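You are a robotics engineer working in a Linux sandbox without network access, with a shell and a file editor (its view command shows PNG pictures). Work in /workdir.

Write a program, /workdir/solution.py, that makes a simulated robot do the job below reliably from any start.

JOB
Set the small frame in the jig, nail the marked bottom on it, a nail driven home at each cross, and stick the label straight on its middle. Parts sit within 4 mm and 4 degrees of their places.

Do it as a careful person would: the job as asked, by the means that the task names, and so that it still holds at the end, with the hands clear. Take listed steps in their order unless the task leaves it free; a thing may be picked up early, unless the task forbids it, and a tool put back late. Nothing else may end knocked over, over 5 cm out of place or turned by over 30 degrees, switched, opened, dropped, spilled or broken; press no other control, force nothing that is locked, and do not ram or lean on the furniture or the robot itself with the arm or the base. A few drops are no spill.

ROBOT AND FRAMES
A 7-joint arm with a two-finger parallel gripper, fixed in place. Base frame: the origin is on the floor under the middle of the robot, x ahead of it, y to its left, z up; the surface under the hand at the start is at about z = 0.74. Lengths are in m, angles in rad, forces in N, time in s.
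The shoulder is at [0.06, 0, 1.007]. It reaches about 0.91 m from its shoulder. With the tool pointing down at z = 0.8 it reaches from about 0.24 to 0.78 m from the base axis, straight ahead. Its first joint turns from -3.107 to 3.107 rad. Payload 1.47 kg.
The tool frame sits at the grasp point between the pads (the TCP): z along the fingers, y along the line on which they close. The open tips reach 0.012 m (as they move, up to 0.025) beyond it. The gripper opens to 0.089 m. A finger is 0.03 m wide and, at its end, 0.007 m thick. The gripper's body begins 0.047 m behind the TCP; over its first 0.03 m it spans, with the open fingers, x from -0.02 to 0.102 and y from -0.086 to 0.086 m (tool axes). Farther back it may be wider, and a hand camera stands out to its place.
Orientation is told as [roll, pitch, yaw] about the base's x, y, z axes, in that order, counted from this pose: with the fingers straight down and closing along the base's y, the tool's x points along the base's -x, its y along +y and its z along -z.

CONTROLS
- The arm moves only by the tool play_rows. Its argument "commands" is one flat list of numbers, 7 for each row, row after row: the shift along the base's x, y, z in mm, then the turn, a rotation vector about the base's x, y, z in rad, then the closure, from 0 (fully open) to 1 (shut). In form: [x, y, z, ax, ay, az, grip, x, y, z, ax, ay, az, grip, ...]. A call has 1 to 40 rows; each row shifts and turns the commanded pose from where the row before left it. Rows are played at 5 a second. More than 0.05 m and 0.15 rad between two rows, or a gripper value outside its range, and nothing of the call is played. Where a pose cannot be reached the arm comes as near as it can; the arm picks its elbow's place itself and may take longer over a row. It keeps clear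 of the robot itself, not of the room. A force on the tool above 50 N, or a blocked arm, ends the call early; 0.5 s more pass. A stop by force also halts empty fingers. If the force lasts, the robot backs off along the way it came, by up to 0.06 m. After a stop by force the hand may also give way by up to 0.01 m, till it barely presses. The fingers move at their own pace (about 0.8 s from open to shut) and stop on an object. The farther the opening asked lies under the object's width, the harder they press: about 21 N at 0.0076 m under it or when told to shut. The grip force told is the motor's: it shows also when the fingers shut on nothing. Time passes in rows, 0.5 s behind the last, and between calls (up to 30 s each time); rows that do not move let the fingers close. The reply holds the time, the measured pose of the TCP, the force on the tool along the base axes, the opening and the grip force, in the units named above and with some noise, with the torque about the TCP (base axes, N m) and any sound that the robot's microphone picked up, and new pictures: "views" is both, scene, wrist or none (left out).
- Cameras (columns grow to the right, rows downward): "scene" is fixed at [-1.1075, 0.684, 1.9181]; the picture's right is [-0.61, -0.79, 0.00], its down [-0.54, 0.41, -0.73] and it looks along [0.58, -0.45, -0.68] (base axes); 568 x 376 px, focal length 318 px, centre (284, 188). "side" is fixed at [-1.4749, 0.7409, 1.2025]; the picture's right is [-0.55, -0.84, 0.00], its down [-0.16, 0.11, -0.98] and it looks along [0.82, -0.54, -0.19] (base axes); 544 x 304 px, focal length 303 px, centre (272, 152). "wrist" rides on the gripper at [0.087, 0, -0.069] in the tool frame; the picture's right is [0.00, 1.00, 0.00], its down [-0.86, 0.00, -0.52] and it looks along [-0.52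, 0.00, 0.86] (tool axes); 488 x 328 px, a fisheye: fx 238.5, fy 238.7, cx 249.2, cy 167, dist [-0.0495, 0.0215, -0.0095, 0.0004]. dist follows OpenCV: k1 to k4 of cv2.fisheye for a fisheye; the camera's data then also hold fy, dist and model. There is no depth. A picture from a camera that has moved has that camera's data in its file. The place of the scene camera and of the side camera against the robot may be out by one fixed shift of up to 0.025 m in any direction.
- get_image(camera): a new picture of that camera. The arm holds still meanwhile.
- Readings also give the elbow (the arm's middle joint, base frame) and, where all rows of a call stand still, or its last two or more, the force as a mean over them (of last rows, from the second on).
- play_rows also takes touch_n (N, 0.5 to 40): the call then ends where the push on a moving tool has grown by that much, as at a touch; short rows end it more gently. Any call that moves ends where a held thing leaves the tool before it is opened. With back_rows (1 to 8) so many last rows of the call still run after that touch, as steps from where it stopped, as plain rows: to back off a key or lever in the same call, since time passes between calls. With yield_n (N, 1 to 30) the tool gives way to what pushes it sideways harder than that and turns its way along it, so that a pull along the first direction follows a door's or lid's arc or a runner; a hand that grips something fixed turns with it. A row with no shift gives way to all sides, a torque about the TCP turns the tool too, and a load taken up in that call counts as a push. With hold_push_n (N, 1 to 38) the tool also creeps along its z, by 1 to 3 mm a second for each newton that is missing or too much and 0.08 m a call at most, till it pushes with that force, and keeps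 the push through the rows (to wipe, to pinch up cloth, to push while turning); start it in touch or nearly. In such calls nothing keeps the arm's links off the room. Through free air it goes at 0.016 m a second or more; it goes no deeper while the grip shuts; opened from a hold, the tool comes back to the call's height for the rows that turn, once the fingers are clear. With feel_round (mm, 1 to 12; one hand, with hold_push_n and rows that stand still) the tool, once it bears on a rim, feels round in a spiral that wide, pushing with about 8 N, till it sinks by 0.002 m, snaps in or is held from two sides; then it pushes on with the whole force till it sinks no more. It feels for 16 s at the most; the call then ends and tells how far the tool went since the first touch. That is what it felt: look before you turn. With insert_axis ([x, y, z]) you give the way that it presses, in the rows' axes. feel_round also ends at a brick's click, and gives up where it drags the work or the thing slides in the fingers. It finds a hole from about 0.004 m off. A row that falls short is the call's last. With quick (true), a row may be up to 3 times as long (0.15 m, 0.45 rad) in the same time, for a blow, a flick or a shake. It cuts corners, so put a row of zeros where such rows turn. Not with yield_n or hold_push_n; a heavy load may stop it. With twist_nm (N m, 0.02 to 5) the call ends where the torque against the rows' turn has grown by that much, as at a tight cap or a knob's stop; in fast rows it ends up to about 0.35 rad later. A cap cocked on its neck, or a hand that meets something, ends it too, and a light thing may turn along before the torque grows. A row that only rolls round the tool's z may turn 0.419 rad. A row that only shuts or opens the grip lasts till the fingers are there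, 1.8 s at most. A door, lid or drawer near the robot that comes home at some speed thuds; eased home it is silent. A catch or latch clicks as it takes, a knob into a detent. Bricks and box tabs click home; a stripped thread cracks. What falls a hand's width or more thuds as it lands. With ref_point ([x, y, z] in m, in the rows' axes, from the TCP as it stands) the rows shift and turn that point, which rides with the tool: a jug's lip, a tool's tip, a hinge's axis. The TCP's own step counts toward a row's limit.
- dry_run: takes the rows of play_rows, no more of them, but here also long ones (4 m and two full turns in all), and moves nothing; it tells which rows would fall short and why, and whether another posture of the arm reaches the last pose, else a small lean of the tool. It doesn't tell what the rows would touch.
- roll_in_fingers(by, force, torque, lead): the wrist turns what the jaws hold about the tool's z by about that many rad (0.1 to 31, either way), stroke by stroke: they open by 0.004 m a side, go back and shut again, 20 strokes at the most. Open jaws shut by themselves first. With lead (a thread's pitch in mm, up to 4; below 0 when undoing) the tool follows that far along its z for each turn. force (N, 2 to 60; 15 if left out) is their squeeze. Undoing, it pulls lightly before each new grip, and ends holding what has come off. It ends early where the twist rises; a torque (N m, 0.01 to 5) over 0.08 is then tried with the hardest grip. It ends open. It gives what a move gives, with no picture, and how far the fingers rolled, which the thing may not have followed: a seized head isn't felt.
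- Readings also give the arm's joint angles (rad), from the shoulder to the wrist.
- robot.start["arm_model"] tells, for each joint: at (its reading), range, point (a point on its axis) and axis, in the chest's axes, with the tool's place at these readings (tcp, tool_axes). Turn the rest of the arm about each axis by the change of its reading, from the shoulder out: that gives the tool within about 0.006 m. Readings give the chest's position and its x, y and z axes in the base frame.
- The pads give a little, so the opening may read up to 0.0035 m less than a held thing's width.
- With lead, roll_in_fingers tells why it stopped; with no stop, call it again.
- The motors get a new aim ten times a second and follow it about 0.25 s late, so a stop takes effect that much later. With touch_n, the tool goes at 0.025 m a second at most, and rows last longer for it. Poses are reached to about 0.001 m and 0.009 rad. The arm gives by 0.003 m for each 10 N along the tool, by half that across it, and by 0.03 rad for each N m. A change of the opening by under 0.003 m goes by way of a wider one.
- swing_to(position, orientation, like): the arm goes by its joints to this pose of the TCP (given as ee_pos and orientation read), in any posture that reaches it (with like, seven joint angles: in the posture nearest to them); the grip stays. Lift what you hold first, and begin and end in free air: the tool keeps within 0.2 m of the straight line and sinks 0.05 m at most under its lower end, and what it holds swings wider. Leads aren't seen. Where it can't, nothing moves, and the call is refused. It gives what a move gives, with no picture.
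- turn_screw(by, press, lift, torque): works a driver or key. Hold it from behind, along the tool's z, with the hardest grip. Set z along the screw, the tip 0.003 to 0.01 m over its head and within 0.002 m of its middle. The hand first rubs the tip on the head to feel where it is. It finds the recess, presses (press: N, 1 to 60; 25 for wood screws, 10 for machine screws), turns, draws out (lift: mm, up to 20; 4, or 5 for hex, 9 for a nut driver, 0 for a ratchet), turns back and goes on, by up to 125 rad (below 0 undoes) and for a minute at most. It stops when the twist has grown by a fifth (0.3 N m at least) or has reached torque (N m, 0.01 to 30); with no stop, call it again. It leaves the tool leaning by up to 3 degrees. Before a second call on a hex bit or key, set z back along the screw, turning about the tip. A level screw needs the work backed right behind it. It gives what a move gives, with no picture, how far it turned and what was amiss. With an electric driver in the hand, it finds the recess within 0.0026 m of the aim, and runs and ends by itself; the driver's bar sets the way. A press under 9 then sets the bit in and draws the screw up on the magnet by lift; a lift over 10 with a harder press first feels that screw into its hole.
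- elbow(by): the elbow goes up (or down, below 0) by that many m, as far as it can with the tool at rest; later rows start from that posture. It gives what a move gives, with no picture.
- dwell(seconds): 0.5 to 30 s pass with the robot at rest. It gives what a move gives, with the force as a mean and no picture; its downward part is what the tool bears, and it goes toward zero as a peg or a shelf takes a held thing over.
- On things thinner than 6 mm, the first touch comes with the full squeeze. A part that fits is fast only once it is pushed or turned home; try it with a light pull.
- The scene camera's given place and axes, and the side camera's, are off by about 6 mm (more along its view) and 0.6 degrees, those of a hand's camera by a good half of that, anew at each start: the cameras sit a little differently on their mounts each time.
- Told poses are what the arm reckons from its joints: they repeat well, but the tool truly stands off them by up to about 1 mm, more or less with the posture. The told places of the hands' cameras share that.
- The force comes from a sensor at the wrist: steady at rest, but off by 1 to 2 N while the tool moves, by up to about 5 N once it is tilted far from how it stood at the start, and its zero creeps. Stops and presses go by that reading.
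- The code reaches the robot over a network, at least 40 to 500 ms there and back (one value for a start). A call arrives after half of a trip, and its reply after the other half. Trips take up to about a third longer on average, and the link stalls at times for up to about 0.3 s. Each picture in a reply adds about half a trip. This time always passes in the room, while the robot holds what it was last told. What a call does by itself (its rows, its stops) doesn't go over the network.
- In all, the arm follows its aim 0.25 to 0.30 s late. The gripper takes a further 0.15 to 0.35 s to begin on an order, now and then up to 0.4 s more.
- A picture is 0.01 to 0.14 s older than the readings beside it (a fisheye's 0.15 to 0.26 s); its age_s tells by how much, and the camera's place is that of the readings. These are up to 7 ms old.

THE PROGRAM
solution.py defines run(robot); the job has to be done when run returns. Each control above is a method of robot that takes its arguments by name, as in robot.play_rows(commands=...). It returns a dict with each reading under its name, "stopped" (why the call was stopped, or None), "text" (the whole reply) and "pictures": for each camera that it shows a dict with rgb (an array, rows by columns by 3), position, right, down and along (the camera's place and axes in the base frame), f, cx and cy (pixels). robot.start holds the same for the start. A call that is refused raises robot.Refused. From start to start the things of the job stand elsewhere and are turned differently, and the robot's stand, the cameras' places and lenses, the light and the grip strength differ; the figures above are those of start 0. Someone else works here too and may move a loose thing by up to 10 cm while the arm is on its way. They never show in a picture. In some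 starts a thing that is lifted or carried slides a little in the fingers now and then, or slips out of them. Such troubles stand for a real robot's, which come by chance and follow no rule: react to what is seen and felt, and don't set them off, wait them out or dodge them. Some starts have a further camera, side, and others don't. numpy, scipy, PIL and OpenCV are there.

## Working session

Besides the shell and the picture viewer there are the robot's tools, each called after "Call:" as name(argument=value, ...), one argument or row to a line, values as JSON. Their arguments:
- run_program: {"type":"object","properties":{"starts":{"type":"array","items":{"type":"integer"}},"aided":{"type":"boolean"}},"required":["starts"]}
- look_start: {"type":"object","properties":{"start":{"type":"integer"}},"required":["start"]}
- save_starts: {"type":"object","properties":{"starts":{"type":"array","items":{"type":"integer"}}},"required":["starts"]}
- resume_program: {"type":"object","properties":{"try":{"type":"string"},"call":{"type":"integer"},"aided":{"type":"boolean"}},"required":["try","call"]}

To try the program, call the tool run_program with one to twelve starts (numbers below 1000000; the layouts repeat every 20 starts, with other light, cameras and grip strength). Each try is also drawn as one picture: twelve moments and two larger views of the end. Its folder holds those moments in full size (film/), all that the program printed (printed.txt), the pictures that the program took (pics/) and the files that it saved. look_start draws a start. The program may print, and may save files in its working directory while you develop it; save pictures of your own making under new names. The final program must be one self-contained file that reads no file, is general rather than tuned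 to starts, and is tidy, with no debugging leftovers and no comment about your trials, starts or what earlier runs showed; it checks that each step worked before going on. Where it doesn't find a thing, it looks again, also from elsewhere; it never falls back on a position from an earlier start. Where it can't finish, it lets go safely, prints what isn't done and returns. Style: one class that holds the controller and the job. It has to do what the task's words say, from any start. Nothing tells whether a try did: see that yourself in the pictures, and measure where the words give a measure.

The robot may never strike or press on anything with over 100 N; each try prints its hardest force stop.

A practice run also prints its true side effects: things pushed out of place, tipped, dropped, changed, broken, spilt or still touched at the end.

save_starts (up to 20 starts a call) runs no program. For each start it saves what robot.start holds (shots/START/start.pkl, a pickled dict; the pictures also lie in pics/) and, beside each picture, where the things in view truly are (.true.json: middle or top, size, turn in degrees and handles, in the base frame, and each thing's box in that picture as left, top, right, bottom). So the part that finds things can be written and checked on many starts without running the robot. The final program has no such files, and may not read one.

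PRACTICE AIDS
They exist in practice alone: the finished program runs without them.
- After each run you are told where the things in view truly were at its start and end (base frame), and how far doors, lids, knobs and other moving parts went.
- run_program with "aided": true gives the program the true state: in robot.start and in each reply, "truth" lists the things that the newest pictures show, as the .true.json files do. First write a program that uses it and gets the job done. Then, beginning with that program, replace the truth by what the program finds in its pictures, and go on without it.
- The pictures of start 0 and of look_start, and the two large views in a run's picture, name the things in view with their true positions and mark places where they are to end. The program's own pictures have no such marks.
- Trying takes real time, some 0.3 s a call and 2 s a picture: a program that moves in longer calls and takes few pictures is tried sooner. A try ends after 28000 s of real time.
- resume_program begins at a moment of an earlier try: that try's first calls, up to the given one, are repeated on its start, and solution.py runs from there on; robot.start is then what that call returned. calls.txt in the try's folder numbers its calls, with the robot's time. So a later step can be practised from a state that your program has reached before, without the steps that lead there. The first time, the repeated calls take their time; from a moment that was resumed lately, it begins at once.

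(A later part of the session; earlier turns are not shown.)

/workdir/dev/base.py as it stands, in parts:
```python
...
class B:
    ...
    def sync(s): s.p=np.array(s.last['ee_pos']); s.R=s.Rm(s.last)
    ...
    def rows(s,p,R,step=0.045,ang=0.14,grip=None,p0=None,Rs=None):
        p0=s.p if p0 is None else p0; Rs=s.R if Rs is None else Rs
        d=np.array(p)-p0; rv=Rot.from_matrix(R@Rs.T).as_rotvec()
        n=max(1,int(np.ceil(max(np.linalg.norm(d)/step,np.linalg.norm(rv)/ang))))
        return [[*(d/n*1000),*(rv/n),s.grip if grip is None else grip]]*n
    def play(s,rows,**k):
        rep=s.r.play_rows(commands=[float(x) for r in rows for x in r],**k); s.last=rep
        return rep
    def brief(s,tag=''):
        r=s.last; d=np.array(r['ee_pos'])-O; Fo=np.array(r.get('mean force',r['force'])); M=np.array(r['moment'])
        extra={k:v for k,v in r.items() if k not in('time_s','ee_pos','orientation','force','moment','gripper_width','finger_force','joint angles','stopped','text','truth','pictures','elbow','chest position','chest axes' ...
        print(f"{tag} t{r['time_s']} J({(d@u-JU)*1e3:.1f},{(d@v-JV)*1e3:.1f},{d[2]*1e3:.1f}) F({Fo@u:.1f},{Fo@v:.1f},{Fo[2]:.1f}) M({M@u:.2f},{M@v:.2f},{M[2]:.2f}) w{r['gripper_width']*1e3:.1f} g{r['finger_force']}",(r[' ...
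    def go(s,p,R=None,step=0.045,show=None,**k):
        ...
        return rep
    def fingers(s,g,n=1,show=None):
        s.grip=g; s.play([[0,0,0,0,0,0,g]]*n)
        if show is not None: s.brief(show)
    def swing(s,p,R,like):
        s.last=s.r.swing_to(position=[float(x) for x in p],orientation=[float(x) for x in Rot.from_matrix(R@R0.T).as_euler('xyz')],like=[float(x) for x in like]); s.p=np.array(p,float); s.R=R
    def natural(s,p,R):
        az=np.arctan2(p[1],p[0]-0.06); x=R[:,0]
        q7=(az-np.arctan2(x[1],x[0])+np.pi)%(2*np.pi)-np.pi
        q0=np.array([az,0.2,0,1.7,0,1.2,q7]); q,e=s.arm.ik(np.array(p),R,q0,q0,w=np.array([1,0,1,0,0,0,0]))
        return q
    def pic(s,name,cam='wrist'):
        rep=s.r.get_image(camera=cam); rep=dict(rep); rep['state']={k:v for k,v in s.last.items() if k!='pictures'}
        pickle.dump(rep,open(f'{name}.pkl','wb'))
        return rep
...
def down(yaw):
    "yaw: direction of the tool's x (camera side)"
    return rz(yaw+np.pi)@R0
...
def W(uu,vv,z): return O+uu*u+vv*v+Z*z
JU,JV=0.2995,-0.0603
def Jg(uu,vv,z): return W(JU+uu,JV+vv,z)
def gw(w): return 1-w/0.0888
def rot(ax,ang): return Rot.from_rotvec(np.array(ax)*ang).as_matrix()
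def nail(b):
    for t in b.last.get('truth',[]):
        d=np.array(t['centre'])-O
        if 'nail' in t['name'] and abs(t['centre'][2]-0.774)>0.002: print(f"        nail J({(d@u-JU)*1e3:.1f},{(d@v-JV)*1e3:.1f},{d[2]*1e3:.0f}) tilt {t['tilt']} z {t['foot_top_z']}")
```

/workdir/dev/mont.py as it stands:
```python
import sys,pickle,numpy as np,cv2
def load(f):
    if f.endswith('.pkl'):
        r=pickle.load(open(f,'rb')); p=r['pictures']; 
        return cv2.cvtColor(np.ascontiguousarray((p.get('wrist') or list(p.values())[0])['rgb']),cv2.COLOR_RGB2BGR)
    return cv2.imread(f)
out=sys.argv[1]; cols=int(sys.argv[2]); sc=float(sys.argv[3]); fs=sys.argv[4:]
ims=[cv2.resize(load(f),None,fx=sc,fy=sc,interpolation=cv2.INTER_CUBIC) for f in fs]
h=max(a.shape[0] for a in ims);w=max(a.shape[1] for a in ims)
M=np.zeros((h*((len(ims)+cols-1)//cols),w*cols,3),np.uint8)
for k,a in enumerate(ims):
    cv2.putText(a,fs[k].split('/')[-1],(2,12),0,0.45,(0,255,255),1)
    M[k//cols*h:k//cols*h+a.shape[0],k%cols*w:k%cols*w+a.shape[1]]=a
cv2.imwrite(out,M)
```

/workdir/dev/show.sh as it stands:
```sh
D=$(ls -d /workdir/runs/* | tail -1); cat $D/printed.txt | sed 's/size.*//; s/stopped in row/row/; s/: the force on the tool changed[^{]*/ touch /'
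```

Call:
resume_program(
  try="006_start0",
  call=55,
  aided=true,
)

```text
start 0: the program crashed; ended at 131 s after 27 calls; force stops 0; side effects: nj nail3 is still touched; picture: runs/012_start0/film.png
truly, at the start (base frame, m): small frame middle [0.034, 0.636, 0.763], turned -62.0 degrees; marked bottom middle [0.154, 0.748, 0.788], turned -45.0 degrees; paper label middle [0.655, 0.373, 0.816], turned -27.0 degrees; peen hammer middle [0.436, 0.17, 0.788], turned -45.0 degrees; label feeder middle [0.679, 0.42, 0.777], turned -27.0 degrees
truly, at the end (base frame, m): small frame middle [0.325, 0.494, 0.775], turned -45.0 degrees; marked bottom middle [0.325, 0.495, 0.801], turned -45.0 degrees; paper label middle [0.655, 0.373, 0.816], turned -27.0 degrees; leaflet middle [0.48, 0.782, 0.873], turned -48.0 degrees; peen hammer middle [0.436, 0.17, 0.788], turned -45.0 degrees; label feeder middle [0.679, 0.42, 0.777], turned -27.0 degrees
.0) M(-0.08,-0.02,0.01) w3.6 g18.1  
STOP touch t111.6 J(-81.9,57.5,851.6) F(-0.2,0.1,0.3) M(-0.01,-0.02,0.01) w3.6 g18.3 stopped in row 6: the force on the tool changed by as much as was aske 
rest t112.8 J(-81.9,57.5,851.6) F(-0.1,0.0,0.2) M(0.02,-0.02,0.00) w3.6 g18.4  
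        nail J(-81.7,57.5,817) tilt 3 z [0.804, 0.83]
tilt 0 t115.4 J(-80.3,57.2,851.5) F(0.2,-0.2,2.6) M(-0.02,-0.02,0.01) w3.6 g18.7  
        nail J(-81.7,57.5,817) tilt 3 z [0.804, 0.83]
tilt 1 t117.1 J(-79.7,57.0,851.2) F(-0.1,0.1,2.5) M(0.01,-0.03,0.01) w3.6 g18.4  
        nail J(-81.7,57.5,817) tilt 3 z [0.804, 0.83]
tilt 2 t118.7 J(-77.9,57.3,850.8) F(0.2,-0.1,2.7) M(0.01,0.01,0.01) w3.6 g17.8  
        nail J(-81.7,57.5,817) tilt 3 z [0.804, 0.83]
tilt 3 t120.2 J(-76.6,57.6,850.6) F(0.2,-0.1,2.6) M(-0.04,-0.01,0.01) w3.6 g17.9  
        nail J(-81.7,57.5,817) tilt 3 z [0.804, 0.83]
tilt 4 t121.8 J(-75.8,57.0,850.0) F(-0.2,0.0,0.9) M(0.01,-0.05,0.01) w3.6 g18.3  
        nail J(-81.7,57.5,817) tilt 4 z [0.804, 0.83]
tilt 5 t124.2 J(-73.9,56.8,849.6) F(-0.1,0.5,1.2) M(0.01,0.01,0.01) w3.6 g18.0  
        nail J(-81.7,57.5,817) tilt 8 z [0.804, 0.83]
tilt 6 t125.8 J(-73.3,56.6,848.8) F(-0.0,0.0,2.6) M(-0.01,-0.01,0.02) w3.6 g18.4  
        nail J(-81.7,57.5,817) tilt 8 z [0.804, 0.83]
tilt 7 t127.4 J(-71.5,56.6,848.4) F(0.4,-0.1,2.6) M(-0.04,-0.04,0.03) w3.6 g18.3  
        nail J(-81.7,57.5,817) tilt 9 z [0.804, 0.83]
tilt 8 t129.0 J(-71.0,56.6,847.9) F(0.6,-0.0,2.5) M(-0.01,0.01,0.01) w3.6 g17.7  
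        nail J(-81.7,57.5,817) tilt 9 z [0.804, 0.83]
tilt 9 t130.6 J(-69.1,56.6,847.2) F(0.8,-0.3,2.7) M(-0.01,-0.01,0.00) w3.6 g18.4  
        nail J(-81.7,57.5,817) tilt 12 z [0.803, 0.83]
Traceback (most recent call last):
  File "solution.py", line 116, in run
    b.play([[*(-v*0.45),-1.5,0,0,0,1]]*2+[[0,0,0,0,0,0,1]]*2); b.brief('push'); nail(b)
    ~~~~~~^^^^^^^^^^^^^^^^^^^^^^^^^^^^^^^^^^^^^^^^^^^^^^^^^^^
  File "solution.py", line 46, in play
    rep=s.r.play_rows(commands=[float(x) for r in rows for x in r],**k); s.last=rep
Refused: commands must hold 7 numbers for each row
```

```bash
cd /workdir; python dev/mont.py /tmp/a.png 4 0.75 runs/003_start0/v*.pkl; ls /tmp/*.png pics
```

```text
/tmp/a.png
/tmp/b.png
/tmp/m_scene0.png
/tmp/m_scene1.png
/tmp/m_wrist0.png
/tmp/m_wrist1.png

pics:
```

View /tmp/a.png

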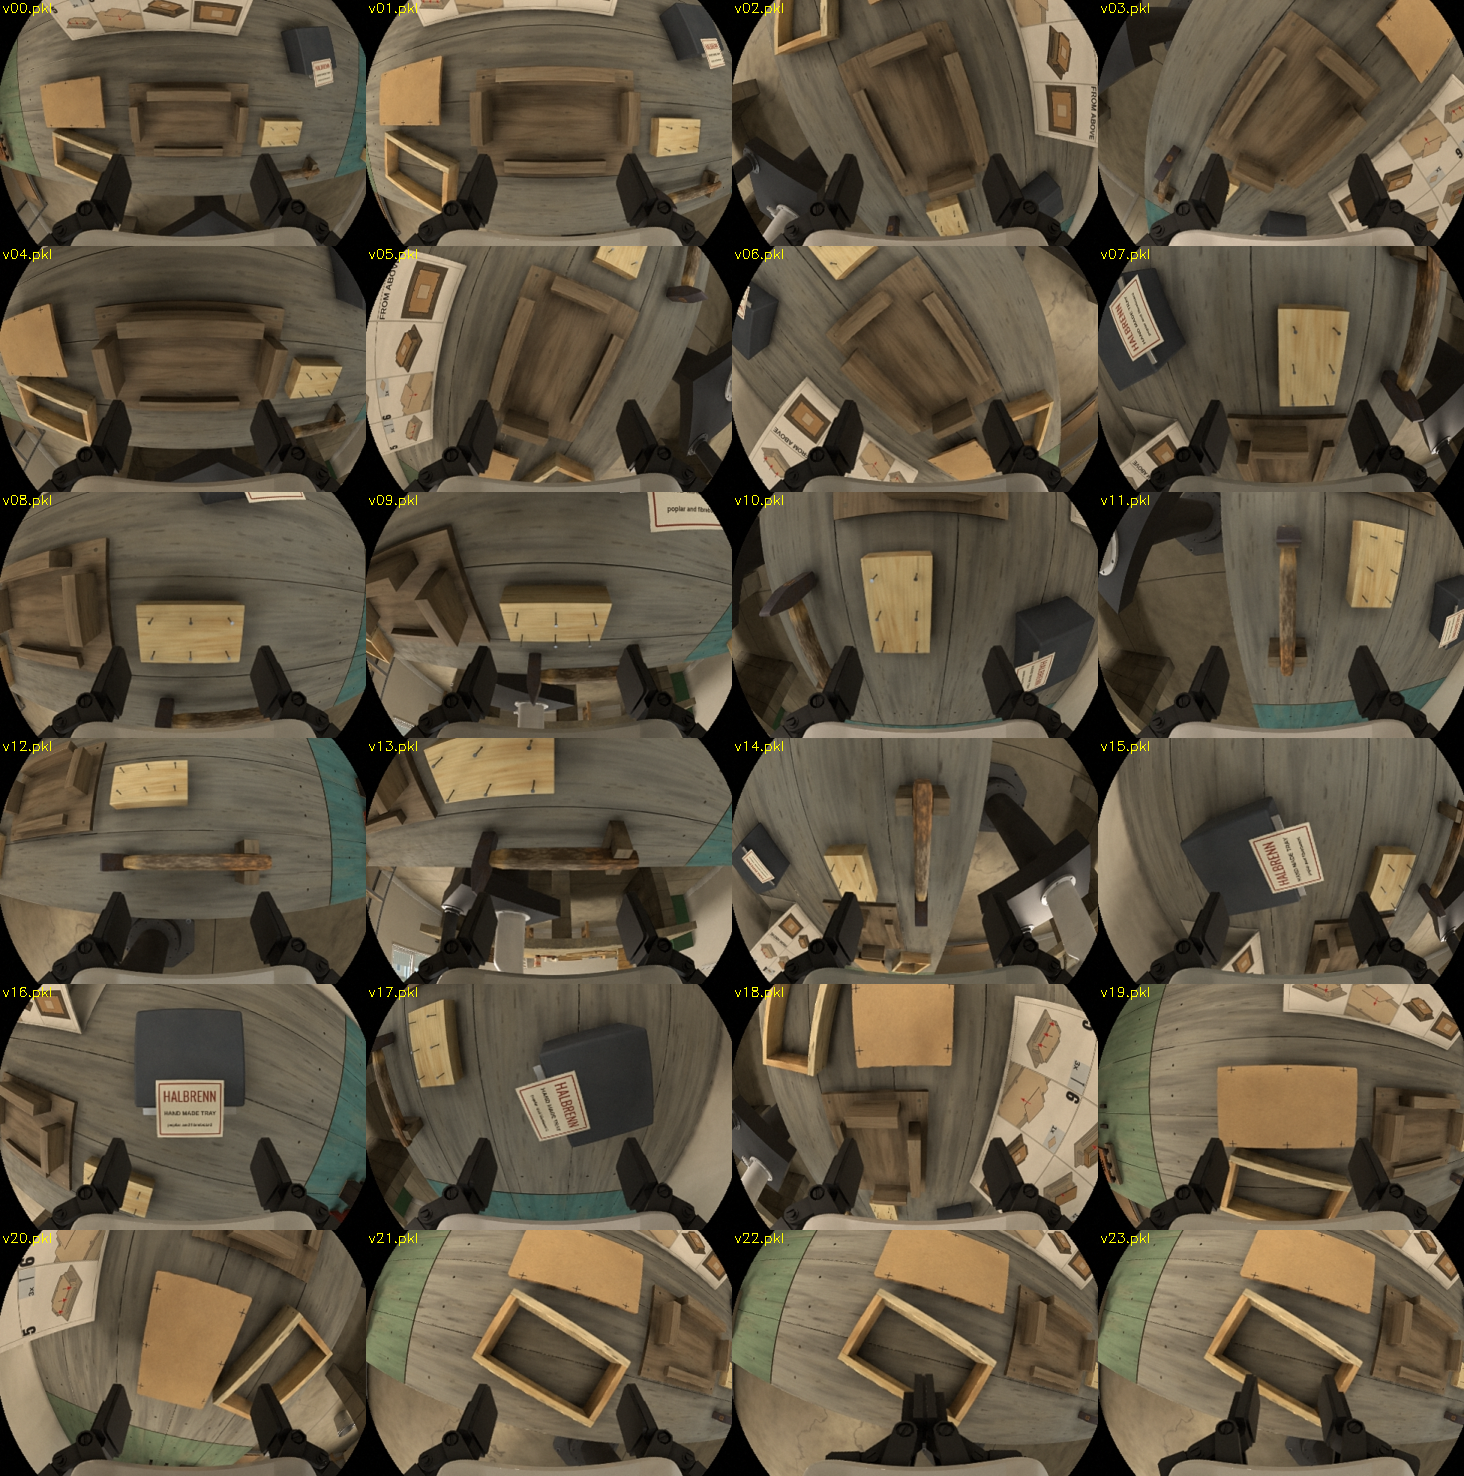

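```bash
cd /workdir; cat dev/base.py > solution.py; cat >> solution.py <<'EOF'
def run(robot):
    b=B(robot)
    R=down(a+np.pi/2); p=W(0.3,-0.06,0.95)
    b.swing(p,R,b.natural(p,R))
    b.fingers(0)
    R2=rot(u,1.0)@R
    for k,uu in enumerate((0.1,0.21,0.32)):
        b.go(W(uu,0.06,0.89),R2); b.fingers(0,2,'leaf'); b.pic(f'l{k}')
    b.go(p,R)
    k=0
    for (i,j,z,h,d) in [(-1,1,0.8075,0.03,0.018),(0,1,0.8075,0.1,0.018),(1,1,0.8075,0.1,0.012)]:
        N=W(0.5448+0.042*i,-0.0853+0.02*j,0); k+=1
        b.grip=gw(0.012)
        b.go(N+Z*0.87,R); b.go(N+Z*0.82,R); b.go(N+Z*z,R,step=0.005); b.fingers(b.grip,3)
        b.fingers(1,3,'shut')
        b.go(b.p+Z*0.015,step=0.01); b.go(N+Z*0.87)
        C=Jg(0.0003+0.082*i,0.0555,0)
        b.go(C+Z*0.87); b.go(C+Z*(z+0.043+h)); b.fingers(1,2)
        b.play([[0,0,-(h+d)*1000,0,0,0,1]]+[[0,0,0,0,0,0,1]]*2,quick=True); b.brief('jab'); nail(b); print(b.last.get('sound'))
        b.sync(); b.go(b.p+Z*0.006,step=0.002); b.fingers(1,2,'pull'); nail(b)
        b.fingers(gw(0.012),2,'open'); nail(b); b.go(b.p+Z*0.03); b.pic(f'n{k}d'); nail(b)
EOF
```

```text
(no output)
```

Call:
resume_program(
  try="006_start0",
  call=55,
  aided=true,
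)

```text
start 0: the program ran to its end; ended at 179 s after 60 calls; force stops 1, the hardest at 50 N; side effects: none; picture: runs/013_start0/film.png
truly, at the start (base frame, m): small frame middle [0.034, 0.636, 0.763], turned -62.0 degrees; marked bottom middle [0.154, 0.748, 0.788], turned -45.0 degrees; paper label middle [0.655, 0.373, 0.816], turned -27.0 degrees; peen hammer middle [0.436, 0.17, 0.788], turned -45.0 degrees; label feeder middle [0.679, 0.42, 0.777], turned -27.0 degrees
truly, at the end (base frame, m): small frame middle [0.325, 0.494, 0.775], turned -45.0 degrees; marked bottom middle [0.327, 0.495, 0.803], turned -44.0 degrees; wire nail middle [0.309, 0.632, 0.765], turned -67.0 degrees; wire nail middle [0.363, 0.532, 0.817], turned -52.0 degrees; wire nail middle [0.421, 0.475, 0.817], turned -44.0 degrees; paper label middle [0.655, 0.373, 0.816], turned -27.0 degrees; peen hammer middle [0.436, 0.17, 0.788], turned -45.0 degrees; label feeder middle [0.679, 0.42, 0.777], turned -27.0 degrees; leaflet middle [0.48, 0.782, 0.873], turned -48.0 degrees
leaf t100.4 J(-200.1,120.7,890.3) F(0.1,0.1,-0.0) M(-0.04,0.02,0.04) w88.8 g0.1  
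leaf t103.3 J(-89.8,120.3,889.9) F(0.0,0.1,0.2) M(-0.04,-0.01,0.01) w88.8 g0.1  
leaf t106.4 J(19.8,120.0,890.3) F(-0.0,0.2,0.3) M(-0.05,-0.04,-0.03) w88.8 g0.0  
shut t117.8 J(202.2,-5.0,807.4) F(-0.3,-0.0,0.0) M(0.00,0.00,0.01) w3.6 g18.4  
jab t126.0 J(-82.3,57.4,838.2) F(0.5,0.1,7.7) M(-0.01,-0.05,0.00) w3.2 g17.3  
None
pull t128.8 J(-83.3,55.6,838.3) F(0.2,-0.0,0.7) M(-0.01,0.01,0.01) w3.2 g18.1  
open t130.4 J(-83.3,55.6,838.3) F(-0.0,0.0,0.0) M(-0.01,-0.01,0.02) w12.0 g0.0  
shut t140.2 J(244.5,-7.4,801.4) F(0.1,-0.0,-0.0) M(-0.03,-0.07,0.00) w3.2 g18.6  
jab t148.4 J(0.8,51.3,828.8) F(0.3,3.2,0.5) M(0.02,0.02,-0.01) w3.2 g17.6 stopped in row 3: the force on the tool passed its limit at 50 N (the  {'stops so far': '1, the hardest at 50 N'}
        nail J(1.0,53.9,813) tilt 2 z [0.8, 0.826]
None
pull t151.3 J(0.8,51.3,834.8) F(-0.2,-0.0,-1.3) M(0.04,0.03,0.00) w3.2 g17.4  {'stops so far': '1, the hardest at 50 N'}
        nail J(1.0,53.9,819) tilt 2 z [0.806, 0.832]
open t152.7 J(0.9,51.1,835.4) F(-0.2,0.0,-0.5) M(0.01,-0.04,0.00) w12.0 g0.1  {'stops so far': '1, the hardest at 50 N'}
        nail J(1.0,52.5,813) tilt 2 z [0.8, 0.826]
        nail J(1.0,52.5,813) tilt 2 z [0.8, 0.826]
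shut t162.0 J(287.5,-4.8,807.2) F(-0.2,-0.1,-0.1) M(0.01,-0.01,0.00) w3.6 g17.9  {'stops so far': '1, the hardest at 50 N'}
jab t171.7 J(82.4,56.0,840.1) F(-0.6,1.1,1.8) M(0.02,0.02,-0.01) w3.2 g18.0  {'stops so far': '1, the hardest at 50 N'}
        nail J(-107.9,87.9,765) tilt 180 z [0.752, 0.778]
        nail J(1.0,55.4,817) tilt 3 z [0.804, 0.83]
        nail J(82.3,56.1,817) tilt 3 z [0.804, 0.831]
None
pull t175.2 J(82.8,55.6,844.4) F(-0.3,-0.1,-0.9) M(0.05,-0.01,-0.01) w3.2 g17.8  {'stops so far': '1, the hardest at 50 N'}
        nail J(-107.9,87.9,765) tilt 180 z [0.752, 0.778]
        nail J(1.7,54.6,820) tilt 4 z [0.807, 0.833]
        nail J(82.3,56.1,822) tilt 3 z [0.808, 0.835]
open t177.0 J(82.8,55.7,844.4) F(-0.2,-0.1,-0.4) M(-0.01,-0.01,-0.01) w12.0 g0.0  {'stops so far': '1, the hardest at 50 N'}
        nail J(-107.9,87.9,765) tilt 180 z [0.752, 0.778]
        nail J(1.0,55.4,817) tilt 3 z [0.804, 0.83]
        nail J(82.3,56.1,817) tilt 3 z [0.804, 0.831]
        nail J(-107.9,87.9,765) tilt 180 z [0.752, 0.778]
        nail J(1.0,55.4,817) tilt 3 z [0.804, 0.83]
        nail J(82.3,56.1,817) tilt 3 z [0.804, 0.831]
```

```bash
cd /workdir; bash dev/show.sh; python dev/mont.py /tmp/a.png 1 2 runs/013_start0/l*.pkl
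```

```text
leaf t100.4 J(-200.1,120.7,890.3) F(0.1,0.1,-0.0) M(-0.04,0.02,0.04) w88.8 g0.1  
leaf t103.3 J(-89.8,120.3,889.9) F(0.0,0.1,0.2) M(-0.04,-0.01,0.01) w88.8 g0.1  
leaf t106.4 J(19.8,120.0,890.3) F(-0.0,0.2,0.3) M(-0.05,-0.04,-0.03) w88.8 g0.0  
shut t117.8 J(202.2,-5.0,807.4) F(-0.3,-0.0,0.0) M(0.00,0.00,0.01) w3.6 g18.4  
jab t126.0 J(-82.3,57.4,838.2) F(0.5,0.1,7.7) M(-0.01,-0.05,0.00) w3.2 g17.3  
None
pull t128.8 J(-83.3,55.6,838.3) F(0.2,-0.0,0.7) M(-0.01,0.01,0.01) w3.2 g18.1  
open t130.4 J(-83.3,55.6,838.3) F(-0.0,0.0,0.0) M(-0.01,-0.01,0.02) w12.0 g0.0  
shut t140.2 J(244.5,-7.4,801.4) F(0.1,-0.0,-0.0) M(-0.03,-0.07,0.00) w3.2 g18.6  
jab t148.4 J(0.8,51.3,828.8) F(0.3,3.2,0.5) M(0.02,0.02,-0.01) w3.2 g17.6 row 3: the force on the tool passed its limit at 50 N (the  {'stops so far': '1, the hardest at 50 N'}
        nail J(1.0,53.9,813) tilt 2 z [0.8, 0.826]
None
pull t151.3 J(0.8,51.3,834.8) F(-0.2,-0.0,-1.3) M(0.04,0.03,0.00) w3.2 g17.4  {'stops so far': '1, the hardest at 50 N'}
        nail J(1.0,53.9,819) tilt 2 z [0.806, 0.832]
open t152.7 J(0.9,51.1,835.4) F(-0.2,0.0,-0.5) M(0.01,-0.04,0.00) w12.0 g0.1  {'stops so far': '1, the hardest at 50 N'}
        nail J(1.0,52.5,813) tilt 2 z [0.8, 0.826]
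        nail J(1.0,52.5,813) tilt 2 z [0.8, 0.826]
shut t162.0 J(287.5,-4.8,807.2) F(-0.2,-0.1,-0.1) M(0.01,-0.01,0.00) w3.6 g17.9  {'stops so far': '1, the hardest at 50 N'}
jab t171.7 J(82.4,56.0,840.1) F(-0.6,1.1,1.8) M(0.02,0.02,-0.01) w3.2 g18.0  {'stops so far': '1, the hardest at 50 N'}
        nail J(-107.9,87.9,765) tilt 180 z [0.752, 0.778]
        nail J(1.0,55.4,817) tilt 3 z [0.804, 0.83]
        nail J(82.3,56.1,817) tilt 3 z [0.804, 0.831]
None
pull t175.2 J(82.8,55.6,844.4) F(-0.3,-0.1,-0.9) M(0.05,-0.01,-0.01) w3.2 g17.8  {'stops so far': '1, the hardest at 50 N'}
        nail J(-107.9,87.9,765) tilt 180 z [0.752, 0.778]
        nail J(1.7,54.6,820) tilt 4 z [0.807, 0.833]
        nail J(82.3,56.1,822) tilt 3 z [0.808, 0.835]
open t177.0 J(82.8,55.7,844.4) F(-0.2,-0.1,-0.4) M(-0.01,-0.01,-0.01) w12.0 g0.0  {'stops so far': '1, the hardest at 50 N'}
        nail J(-107.9,87.9,765) tilt 180 z [0.752, 0.778]
        nail J(1.0,55.4,817) tilt 3 z [0.804, 0.83]
        nail J(82.3,56.1,817) tilt 3 z [0.804, 0.831]
        nail J(-107.9,87.9,765) tilt 180 z [0.752, 0.778]
        nail J(1.0,55.4,817) tilt 3 z [0.804, 0.83]
        nail J(82.3,56.1,817) tilt 3 z [0.804, 0.831]
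```

View /tmp/a.png

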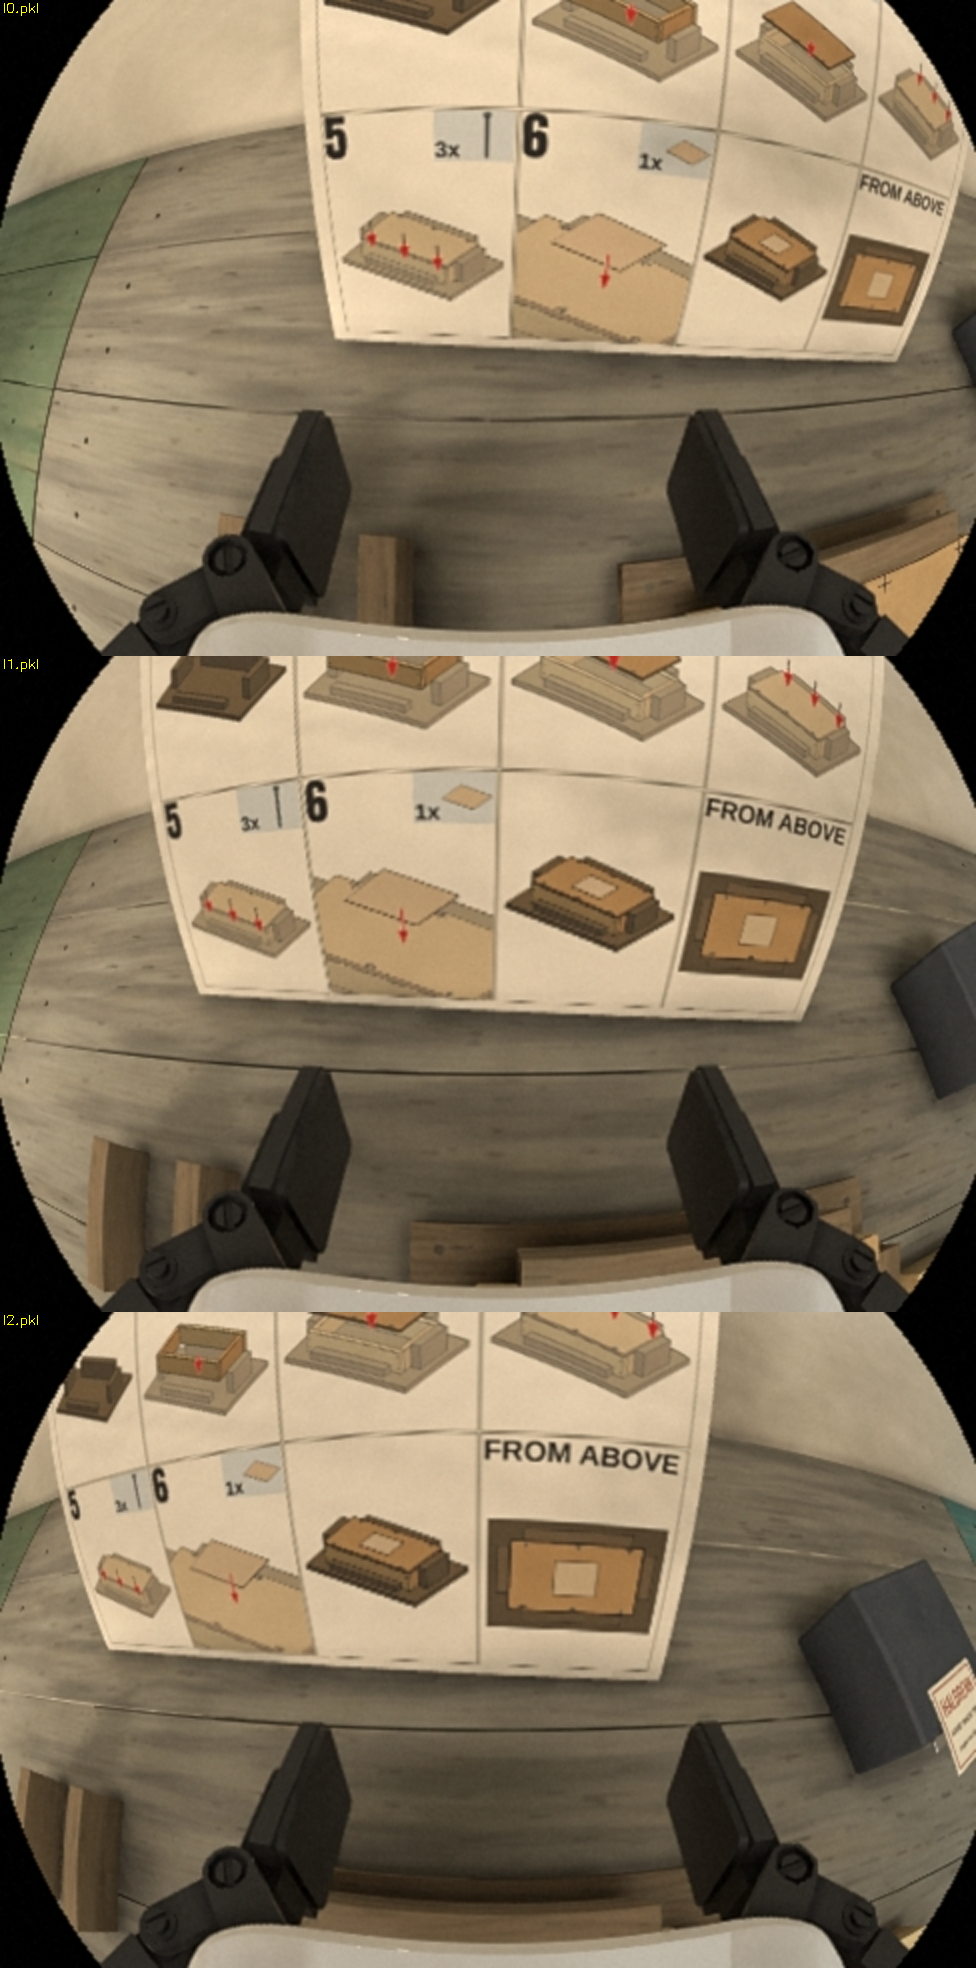

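```bash
cd /workdir; python - <<'EOF'
s=open('dev/base.py').read()
s=s.replace("    def fingers(s,g,n=1,show=None):","""    def fine(s,p,R=None,n=2):
        for _ in range(n):
            s.sync(); R=s.R if R is None else R
            if np.linalg.norm(s.p-p)<0.0003: break
            s.play(s.rows(p,R)+[[0,0,0,0,0,0,s.grip]])
        s.p=np.array(p,float); s.R=R
    def fingers(s,g,n=1,show=None):""")
s=s.replace("'mean force','arm_model')","'mean force','arm_model','stops so far')")
s+='''
def things(b,names,near=None):
    for t in b.last.get('truth',[]):
        d=np.array(t['centre'])-O
        if any(n in t['name'] for n in names) and (near is None or np.linalg.norm((np.array(t['centre'])-near)[:2])<0.035): print(f"        {t['name']} J({(d@u-JU)*1e3:.1f},{(d@v-JV)*1e3:.1f},{d[2]*1e3:.0f}) yaw {t['yaw']} tilt {t['tilt']} z {t['foot_top_z']}")
'''
open('dev/base.py','w').write(s)
EOF
cat dev/base.py > solution.py; cat >> solution.py <<'EOF'
def run(robot):
    b=B(robot)
    R=down(a+np.pi/2); p=W(0.5,-0.085,0.9)
    b.swing(p,R,b.natural(p,R))
    k=0
    for (i,j,z,h,d) in [(-1,1,0.8065,0.1,0.012),(0,1,0.8065,0.1,0.008),(1,1,0.8065,0.1,0.004),(-1,-1,0.8065,0.06,0.012),(0,-1,0.8065,0.135,0.008),(1,-1,0.8065,0.04,0.012)]:
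        N=W(0.5448+0.042*i,-0.0853+0.02*j,0); k+=1
        b.grip=gw(0.012)
        b.go(N+Z*0.87,R); b.go(N+Z*0.82,R); b.fine(N+Z*z,R); print('---',h,d)
        b.fingers(1,3)
        b.go(b.p+Z*0.015,step=0.01); b.go(N+Z*0.87)
        C=Jg(0.0003+0.082*i,0.0023+0.0545*j,0)
        b.go(C+Z*0.87); b.fine(C+Z*(z+0.043),R) if 0 else None; b.go(C+Z*(z+0.043+h)); b.fine(b.p.copy())
        b.play([[0,0,-(h+d)*1000,0,0,0,1]]+[[0,0,0,0,0,0,1]]*2,quick=True); b.brief('jab'); things(b,['nail'],C)
        b.fingers(gw(0.012),2,'open');  b.sync(); b.go(b.p+Z*0.04);  things(b,['nail'],C); things(b,['bottom'])
    b.pic('end')
EOF
```

```text
(no output)
```

Call:
resume_program(
  try="006_start0",
  call=55,
  aided=true,
)

```text
start 0: the program ran to its end; ended at 219 s after 85 calls; force stops 0; side effects: none; picture: runs/014_start0/film.png
truly, at the start (base frame, m): small frame middle [0.034, 0.636, 0.763], turned -62.0 degrees; marked bottom middle [0.154, 0.748, 0.788], turned -45.0 degrees; paper label middle [0.655, 0.373, 0.816], turned -27.0 degrees; peen hammer middle [0.436, 0.17, 0.788], turned -45.0 degrees; label feeder middle [0.679, 0.42, 0.777], turned -27.0 degrees
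truly, at the end (base frame, m): small frame middle [0.325, 0.494, 0.775], turned -45.0 degrees; marked bottom middle [0.325, 0.495, 0.801], turned -45.0 degrees; wire nail middle [0.402, 0.441, 0.805], turned 21.0 degrees; wire nail middle [0.356, 0.522, 0.805], turned -31.0 degrees; wire nail middle [0.414, 0.466, 0.805], turned 154.0 degrees; peen hammer middle [0.436, 0.17, 0.788], turned -45.0 degrees; label feeder middle [0.679, 0.42, 0.777], turned -27.0 degrees; leaflet middle [0.48, 0.782, 0.873], turned -48.0 degrees
--- 0.1 0.012
STOP None t106.8 J(-69.0,52.4,869.5) F(-0.6,-0.5,-0.5) M(0.05,-0.02,0.01) w0.0 g15.5 stopped in row 7: the held thing left the tool; the commanded pose is  
jab t111.9 J(-81.7,56.9,837.1) F(-0.3,0.9,-1.1) M(0.05,-0.01,0.00) w0.0 g15.9  
open t113.7 J(-81.8,57.0,837.1) F(-0.0,0.0,0.1) M(0.01,-0.01,0.01) w12.0 g0.1  
        marked bottom J(0.3,2.3,801) yaw -45.0 tilt 0 z [0.798, 0.804]
--- 0.1 0.008
jab t133.7 J(0.5,56.8,841.3) F(-0.4,0.6,0.0) M(-0.01,0.01,0.00) w3.2 g17.9  
open t135.5 J(0.3,56.8,841.4) F(-0.2,0.0,-0.0) M(0.02,-0.01,0.00) w12.0 g0.0  
        marked bottom J(0.3,2.3,801) yaw -45.0 tilt 0 z [0.798, 0.804]
--- 0.1 0.004
jab t155.1 J(83.1,56.6,845.9) F(-0.3,0.9,-0.8) M(0.05,-0.02,0.00) w3.2 g17.8  
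open t156.4 J(83.0,56.5,845.9) F(-0.2,-0.1,-0.1) M(-0.01,-0.03,0.00) w12.0 g0.0  
        marked bottom J(0.3,2.3,801) yaw -45.0 tilt 0 z [0.798, 0.804]
--- 0.06 0.012
jab t175.6 J(-82.1,-51.7,840.9) F(-0.6,0.8,2.9) M(-0.01,-0.03,0.01) w3.2 g18.4  
open t177.8 J(-82.3,-51.7,841.1) F(-0.2,0.1,-0.0) M(-0.01,-0.04,0.00) w12.0 g0.0  {'heard': 'thud'}
        marked bottom J(0.3,2.3,801) yaw -45.0 tilt 0 z [0.798, 0.804]
--- 0.135 0.008
jab t196.8 J(0.3,-52.6,842.1) F(-0.4,1.5,-1.0) M(0.03,-0.03,0.01) w3.2 g18.2  
open t198.4 J(0.3,-52.6,842.2) F(-0.1,-0.1,-0.2) M(0.00,-0.01,0.00) w12.0 g0.1  
        marked bottom J(0.3,2.3,801) yaw -45.0 tilt 0 z [0.798, 0.804]
--- 0.04 0.012
jab t215.9 J(81.6,-51.2,841.5) F(0.1,0.6,4.0) M(0.06,0.01,0.00) w3.2 g17.8  
open t217.9 J(81.6,-51.4,841.6) F(-0.1,-0.3,0.1) M(0.03,0.00,0.01) w12.0 g0.0  
        marked bottom J(0.3,2.3,801) yaw -45.0 tilt 0 z [0.798, 0.804]
```

```bash
cd /workdir; python dev/mont.py /tmp/a.png 1 2.5 runs/014_start0/end.pkl; python -c "
import pickle,numpy as np
exec(open('dev/base.py').read())
r=pickle.load(open('runs/014_start0/end.pkl','rb'))
class b: last=r
things(b,['nail'])"
```

```text
        wire nail J(92.9,18.6,805) yaw 21.0 tilt 88 z [0.803, 0.808]
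        wire nail J(3.1,43.3,805) yaw -31.0 tilt 88 z [0.803, 0.808]
        wire nail J(83.8,44.7,805) yaw 154.0 tilt 88 z [0.803, 0.808]
```

View /tmp/a.png

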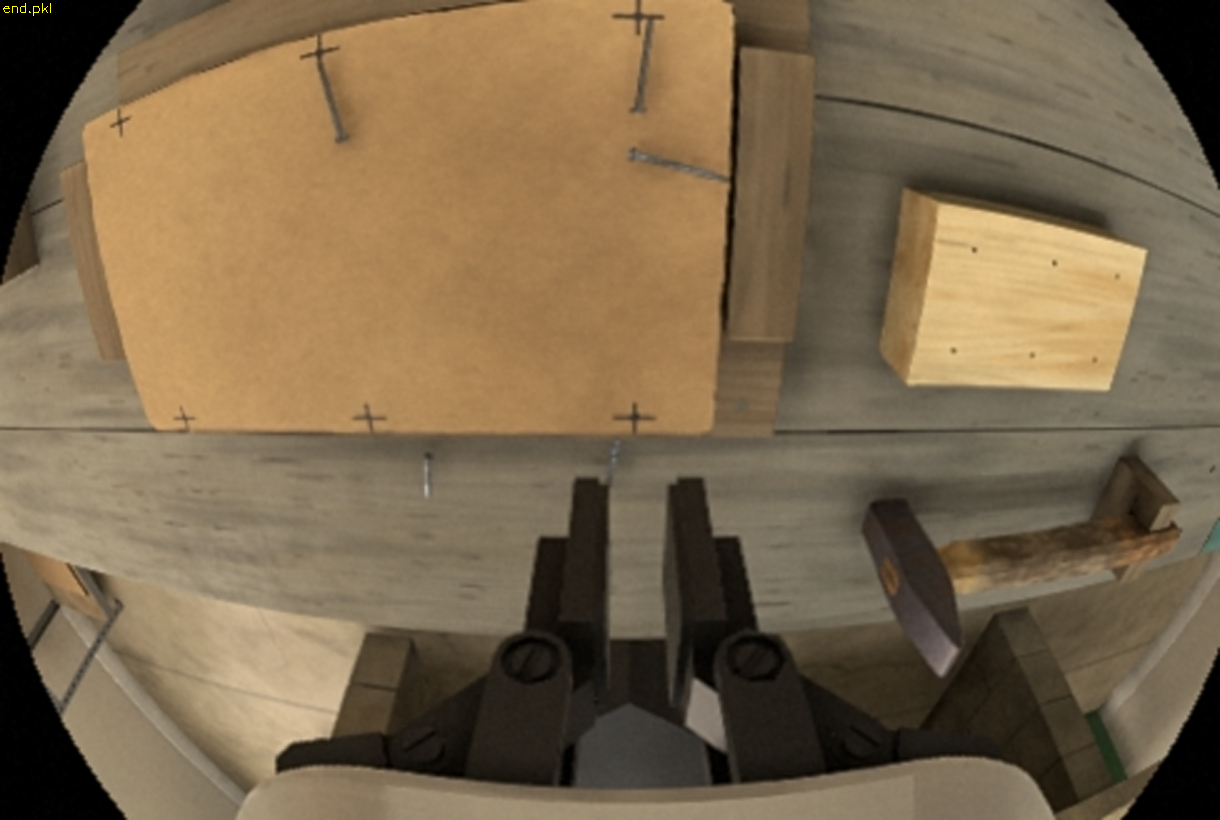

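```bash
cd /workdir; cat dev/base.py > solution.py; cat >> solution.py <<'EOF'
def run(robot):
    b=B(robot)
    R=down(a+np.pi/2); p=W(0.5,-0.085,0.9)
    b.swing(p,R,b.natural(p,R))
    k=0
    for (i,j,z,h,d) in [(-1,1,0.8065,0.1,0.017),(0,1,0.8065,0.13,0.017),(1,1,0.8065,0.13,0.013),(-1,-1,0.8065,0.07,0.017),(0,-1,0.8065,0.28,0.013),(1,-1,0.803,0.13,0.013)]:
        N=W(0.5448+0.042*i,-0.0853+0.02*j,0); k+=1
        b.grip=gw(0.012)
        b.go(N+Z*0.87,R); b.go(N+Z*0.82,R); b.fine(N+Z*z,R); print('---',h,d)
        b.fingers(1,3)
        b.go(b.p+Z*0.015,step=0.01); b.go(N+Z*0.87)
        C=Jg(0.0003+0.082*i,0.0023+0.0545*j,0)
        b.go(C+Z*0.87,views='wrist');  b.go(C+Z*(z+0.043+h)); b.fine(b.p.copy())
        n=int(np.ceil((h+d)/0.15))
        b.play([[0,0,-(h+d)*1000/n,0,0,0,1]]*n+[[0,0,0,0,0,0,1]]*2,quick=True); b.brief('jab'); things(b,['nail'],C)
        b.fingers(gw(0.012),2,'open');  b.sync(); b.go(b.p+Z*0.04);  things(b,['nail'],C); things(b,['bottom'])
    b.pic('end')
EOF
```

```text
(no output)
```

Call:
resume_program(
  try="006_start0",
  call=55,
  aided=true,
)

```text
start 0: the program ran to its end; ended at 225 s after 86 calls; force stops 0; side effects: none; picture: runs/015_start0/film.png
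truly, at the start (base frame, m): small frame middle [0.034, 0.636, 0.763], turned -62.0 degrees; marked bottom middle [0.154, 0.748, 0.788], turned -45.0 degrees; paper label middle [0.655, 0.373, 0.816], turned -27.0 degrees; peen hammer middle [0.436, 0.17, 0.788], turned -45.0 degrees; label feeder middle [0.679, 0.42, 0.777], turned -27.0 degrees
truly, at the end (base frame, m): small frame middle [0.325, 0.494, 0.775], turned -45.0 degrees; marked bottom middle [0.324, 0.496, 0.801], turned -45.0 degrees; wire nail middle [0.237, 0.524, 0.805], turned -33.0 degrees; wire nail middle [0.287, 0.455, 0.812], turned -45.0 degrees; wire nail middle [0.303, 0.591, 0.812], turned -45.0 degrees; wire nail middle [0.352, 0.526, 0.805], turned -53.0 degrees; wire nail middle [0.524, 0.287, 0.774], turned -42.0 degrees; peen hammer middle [0.436, 0.17, 0.788], turned -45.0 degrees; label feeder middle [0.679, 0.42, 0.777], turned -27.0 degrees; leaflet middle [0.48, 0.782, 0.873], turned -48.0 degrees
--- 0.1 0.017
jab t113.5 J(-82.3,56.6,836.4) F(-0.5,-1.5,2.8) M(-0.02,-0.02,0.00) w3.2 g18.1  
        wire nail J(-82.4,55.4,812) yaw -45.0 tilt 3 z [0.799, 0.826]
open t115.5 J(-82.5,57.0,836.3) F(0.0,-0.8,0.4) M(-0.01,0.01,0.01) w12.0 g0.0  
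        wire nail J(-81.7,54.6,812) yaw -45.0 tilt 2 z [0.799, 0.826]
        marked bottom J(-0.4,1.6,801) yaw -45.0 tilt 0 z [0.798, 0.804]
--- 0.13 0.017
jab t136.4 J(-0.0,56.4,833.0) F(-0.5,1.1,-0.9) M(0.05,-0.02,0.01) w2.7 g17.8  
        wire nail J(0.3,56.1,821) yaw -45.0 tilt 2 z [0.808, 0.834]
open t138.2 J(-0.2,56.4,833.0) F(-0.2,0.1,0.0) M(-0.01,-0.02,-0.01) w12.0 g0.0  
        wire nail J(-1.8,42.6,805) yaw -53.0 tilt 88 z [0.803, 0.808]
        marked bottom J(-0.4,1.6,801) yaw -45.0 tilt 0 z [0.798, 0.804]
--- 0.13 0.013
STOP None t150.1 J(287.8,-4.7,870.2) F(-0.2,-0.1,-1.0) M(0.03,0.00,0.01) w0.0 g17.0 stopped in row 1: the held thing left the tool; the commanded pose is  
jab t156.2 J(82.2,55.9,836.0) F(-0.3,0.7,-0.3) M(-0.01,-0.00,0.00) w0.0 g17.3  
open t157.8 J(82.2,56.1,836.3) F(-0.1,0.0,-0.0) M(-0.04,-0.01,0.00) w12.0 g0.0  
        marked bottom J(-0.4,1.6,801) yaw -45.0 tilt 0 z [0.798, 0.804]
--- 0.07 0.017
jab t178.0 J(-81.9,-50.6,837.1) F(0.9,0.9,5.0) M(0.05,-0.04,0.01) w3.2 g17.5  
        wire nail J(-81.7,-51.4,817) yaw -45.0 tilt 1 z [0.804, 0.83]
open t180.2 J(-81.8,-50.9,837.3) F(-0.2,-0.1,0.1) M(0.04,0.01,0.00) w12.0 g0.1  
        wire nail J(-82.4,-39.4,805) yaw -34.0 tilt 88 z [0.802, 0.808]
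        marked bottom J(-1.1,2.3,801) yaw -45.0 tilt 0 z [0.798, 0.804]
--- 0.28 0.013
jab t199.8 J(1.2,-51.8,838.3) F(1.6,-0.8,1.2) M(0.00,-0.06,0.01) w3.2 g18.0  
        wire nail J(1.0,-52.1,812) yaw -45.0 tilt 3 z [0.799, 0.825]
open t201.6 J(1.4,-52.1,838.4) F(0.1,-0.4,-0.1) M(0.08,0.00,0.01) w12.0 g0.1  
        wire nail J(1.7,-52.8,812) yaw -45.0 tilt 1 z [0.799, 0.825]
        marked bottom J(-1.1,2.3,801) yaw -45.0 tilt 0 z [0.798, 0.804]
--- 0.13 0.013
jab t222.1 J(82.7,-51.1,834.7) F(0.1,1.0,0.7) M(0.03,-0.01,0.01) w3.2 g17.6  
        wire nail J(82.3,-51.4,817) yaw -45.0 tilt 0 z [0.804, 0.83]
open t223.7 J(83.0,-51.8,833.5) F(-0.1,-0.2,0.7) M(0.04,0.00,0.00) w12.0 g0.0  {'heard': 'thud'}
        marked bottom J(-1.1,2.3,801) yaw -45.0 tilt 0 z [0.798, 0.804]
```

```bash
cd /workdir; cat dev/base.py > solution.py; cat >> solution.py <<'EOF'
def run(robot):
    b=B(robot)
    R1=down(a+np.pi/2); p=W(0.5,-0.085,0.9)
    b.swing(p,R1,b.natural(p,R1))
    k=0
    for (i,j,th,L) in [(-1,1,0.5,0.002),(0,1,0.5,0.003),(1,1,0.7,0.002),(-1,-1,0.7,0.003),(0,-1,0.35,0.003),(1,-1,0.9,0.002)]:
        R=rot(v,-th)@R1; off=-R[:,2]*(0.0232-L)
        N=W(0.5448+0.042*i,-0.0853+0.02*j,0.7866)+off; k+=1
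        b.grip=gw(0.012)
        b.go(N+Z*0.06,R); b.go(N-R[:,2]*0.01,R); b.fine(N,R); print('---',th,L)
        b.fingers(1,3,'shut')
        b.go(b.p+Z*0.015,step=0.01); b.go(N+Z*0.06,views='wrist',show='up'); nail(b)
        if b.last['gripper_width']<0.001: continue
        C=Jg(0.0003+0.082*i,0.0023+0.0545*j,0.8296)+off
        b.go(C+Z*0.02); b.go(C+Z*0.003,views='wrist'); things(b,['nail'],C)
        b.go(C-Z*0.003,step=0.001,touch_n=1.5,show='touch'); z0=b.last['ee_pos'][2]
        for n in range(10):
            b.play([[*(-v*0.45)[:2],-1.2,0,0,0,1]]*2+[[0,0,0,0,0,0,1]]*2); b.brief('push'); things(b,['nail'],C)
            if b.last['ee_pos'][2]<z0-0.007: break
        b.pic(f'n{k}')
        b.sync(); b.fingers(gw(0.012),2,'open');  b.sync(); b.go(b.p+Z*0.04);  things(b,['nail'],C)
    b.pic('end')
EOF
```

```text
(no output)
```

Call:
resume_program(
  try="006_start0",
  call=55,
  aided=true,
)

```text
start 0: the program ran to its end; ended at 217 s after 81 calls; force stops 0; side effects: none; picture: runs/016_start0/film.png
truly, at the start (base frame, m): small frame middle [0.034, 0.636, 0.763], turned -62.0 degrees; marked bottom middle [0.154, 0.748, 0.788], turned -45.0 degrees; paper label middle [0.655, 0.373, 0.816], turned -27.0 degrees; peen hammer middle [0.436, 0.17, 0.788], turned -45.0 degrees; label feeder middle [0.679, 0.42, 0.777], turned -27.0 degrees
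truly, at the end (base frame, m): small frame middle [0.325, 0.494, 0.775], turned -45.0 degrees; marked bottom middle [0.326, 0.494, 0.801], turned -45.0 degrees; wire nail middle [0.435, 0.319, 0.774], turned -45.0 degrees; wire nail middle [0.495, 0.258, 0.774], turned -44.0 degrees; wire nail middle [0.524, 0.287, 0.774], turned -45.0 degrees; paper label middle [0.655, 0.373, 0.816], turned -27.0 degrees; peen hammer middle [0.436, 0.17, 0.788], turned -45.0 degrees; label feeder middle [0.679, 0.42, 0.777], turned -27.0 degrees
wire nail J(1.0,49.7,805) yaw -100.0 tilt 88 z [0.802, 0.808]
--- 0.7 0.002
shut t162.5 J(273.4,-3.3,806.1) F(-0.1,-0.1,2.1) M(-0.01,-0.02,0.00) w0.0 g17.1 stopped in row 3: the held thing left the tool; the commanded pose is  
up t164.9 J(273.2,-3.8,865.4) F(-0.1,-0.3,0.0) M(0.02,0.01,0.02) w0.0 g17.0  
--- 0.7 0.003
shut t172.4 J(189.1,-43.1,805.2) F(-0.0,-0.1,3.0) M(0.01,-0.10,0.02) w0.0 g15.2  
STOP None t173.8 J(190.5,-44.1,812.6) F(-0.1,-0.3,0.1) M(0.03,0.00,0.02) w0.0 g17.6 stopped in row 2: the held thing left the tool; the commanded pose is  
up t174.9 J(190.0,-46.0,861.7) F(-0.2,-0.2,-0.3) M(0.02,-0.02,0.00) w0.0 g16.5  
--- 0.35 0.003
shut t182.3 J(237.8,-44.6,805.4) F(-1.0,-0.1,-0.2) M(0.01,0.06,0.01) w3.6 g18.4  
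up t184.5 J(238.0,-45.2,865.0) F(0.3,0.0,-0.4) M(-0.01,0.03,0.00) w3.6 g18.1  
        nail J(248.5,-45.1,834) tilt 18 z [0.821, 0.847]
        wire nail J(3.8,-52.1,821) yaw -45.0 tilt 18 z [0.808, 0.834]
STOP touch t189.8 J(-6.8,-52.3,847.3) F(-0.1,-0.2,0.8) M(0.03,0.03,0.02) w3.6 g18.7 stopped in row 7: the force on the tool changed by as much as was aske 
push t191.5 J(-7.3,-52.4,847.0) F(-0.7,0.2,2.9) M(0.05,-0.02,0.02) w3.6 g18.6  
        wire nail J(3.1,-52.8,816) yaw -45.0 tilt 19 z [0.803, 0.829]
push t193.1 J(-8.5,-52.9,846.3) F(-1.9,0.4,5.0) M(0.06,0.06,0.02) w3.6 g18.5  
        wire nail J(2.4,-52.1,816) yaw -45.0 tilt 23 z [0.803, 0.829]
push t194.7 J(-10.4,-53.5,844.9) F(-2.9,-0.2,7.4) M(0.03,0.00,0.02) w3.6 g17.7  
        wire nail J(1.7,-52.8,815) yaw -46.0 tilt 28 z [0.803, 0.828]
push t196.3 J(-10.5,-54.6,844.1) F(-4.0,-0.9,9.0) M(0.01,-0.01,-0.01) w3.6 g18.1  
        wire nail J(1.0,-53.5,815) yaw -46.0 tilt 30 z [0.803, 0.827]
push t197.9 J(-12.2,-54.7,842.7) F(-4.9,-1.4,10.8) M(0.02,-0.01,0.00) w3.6 g18.3  
        wire nail J(1.0,-53.5,814) yaw -46.0 tilt 36 z [0.802, 0.826]
push t199.5 J(-12.6,-56.0,841.2) F(-5.5,-1.4,12.4) M(0.03,-0.04,0.00) w4.0 g18.0  
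        wire nail J(0.3,-54.3,814) yaw -50.0 tilt 40 z [0.802, 0.825]
push t201.1 J(-13.4,-57.2,839.8) F(-5.8,-2.3,13.5) M(0.00,-0.06,-0.01) w4.4 g18.1  
        wire nail J(0.3,-54.3,813) yaw -56.0 tilt 45 z [0.802, 0.824]
open t204.3 J(-11.8,-57.6,841.3) F(0.1,-0.1,0.4) M(0.01,-0.01,0.01) w12.0 g0.1  
STOP None t205.3 J(-6.3,-58.5,870.3) F(0.1,-0.1,0.2) M(0.01,0.02,0.01) w12.0 g0.0  
--- 0.9 0.002
shut t214.4 J(262.7,-43.0,799.9) F(-12.1,0.6,8.4) M(0.04,0.59,-0.03) w0.0 g17.4  
up t216.8 J(275.3,-47.3,856.2) F(0.1,-0.1,0.4) M(0.01,0.08,0.03) w0.0 g16.9
```

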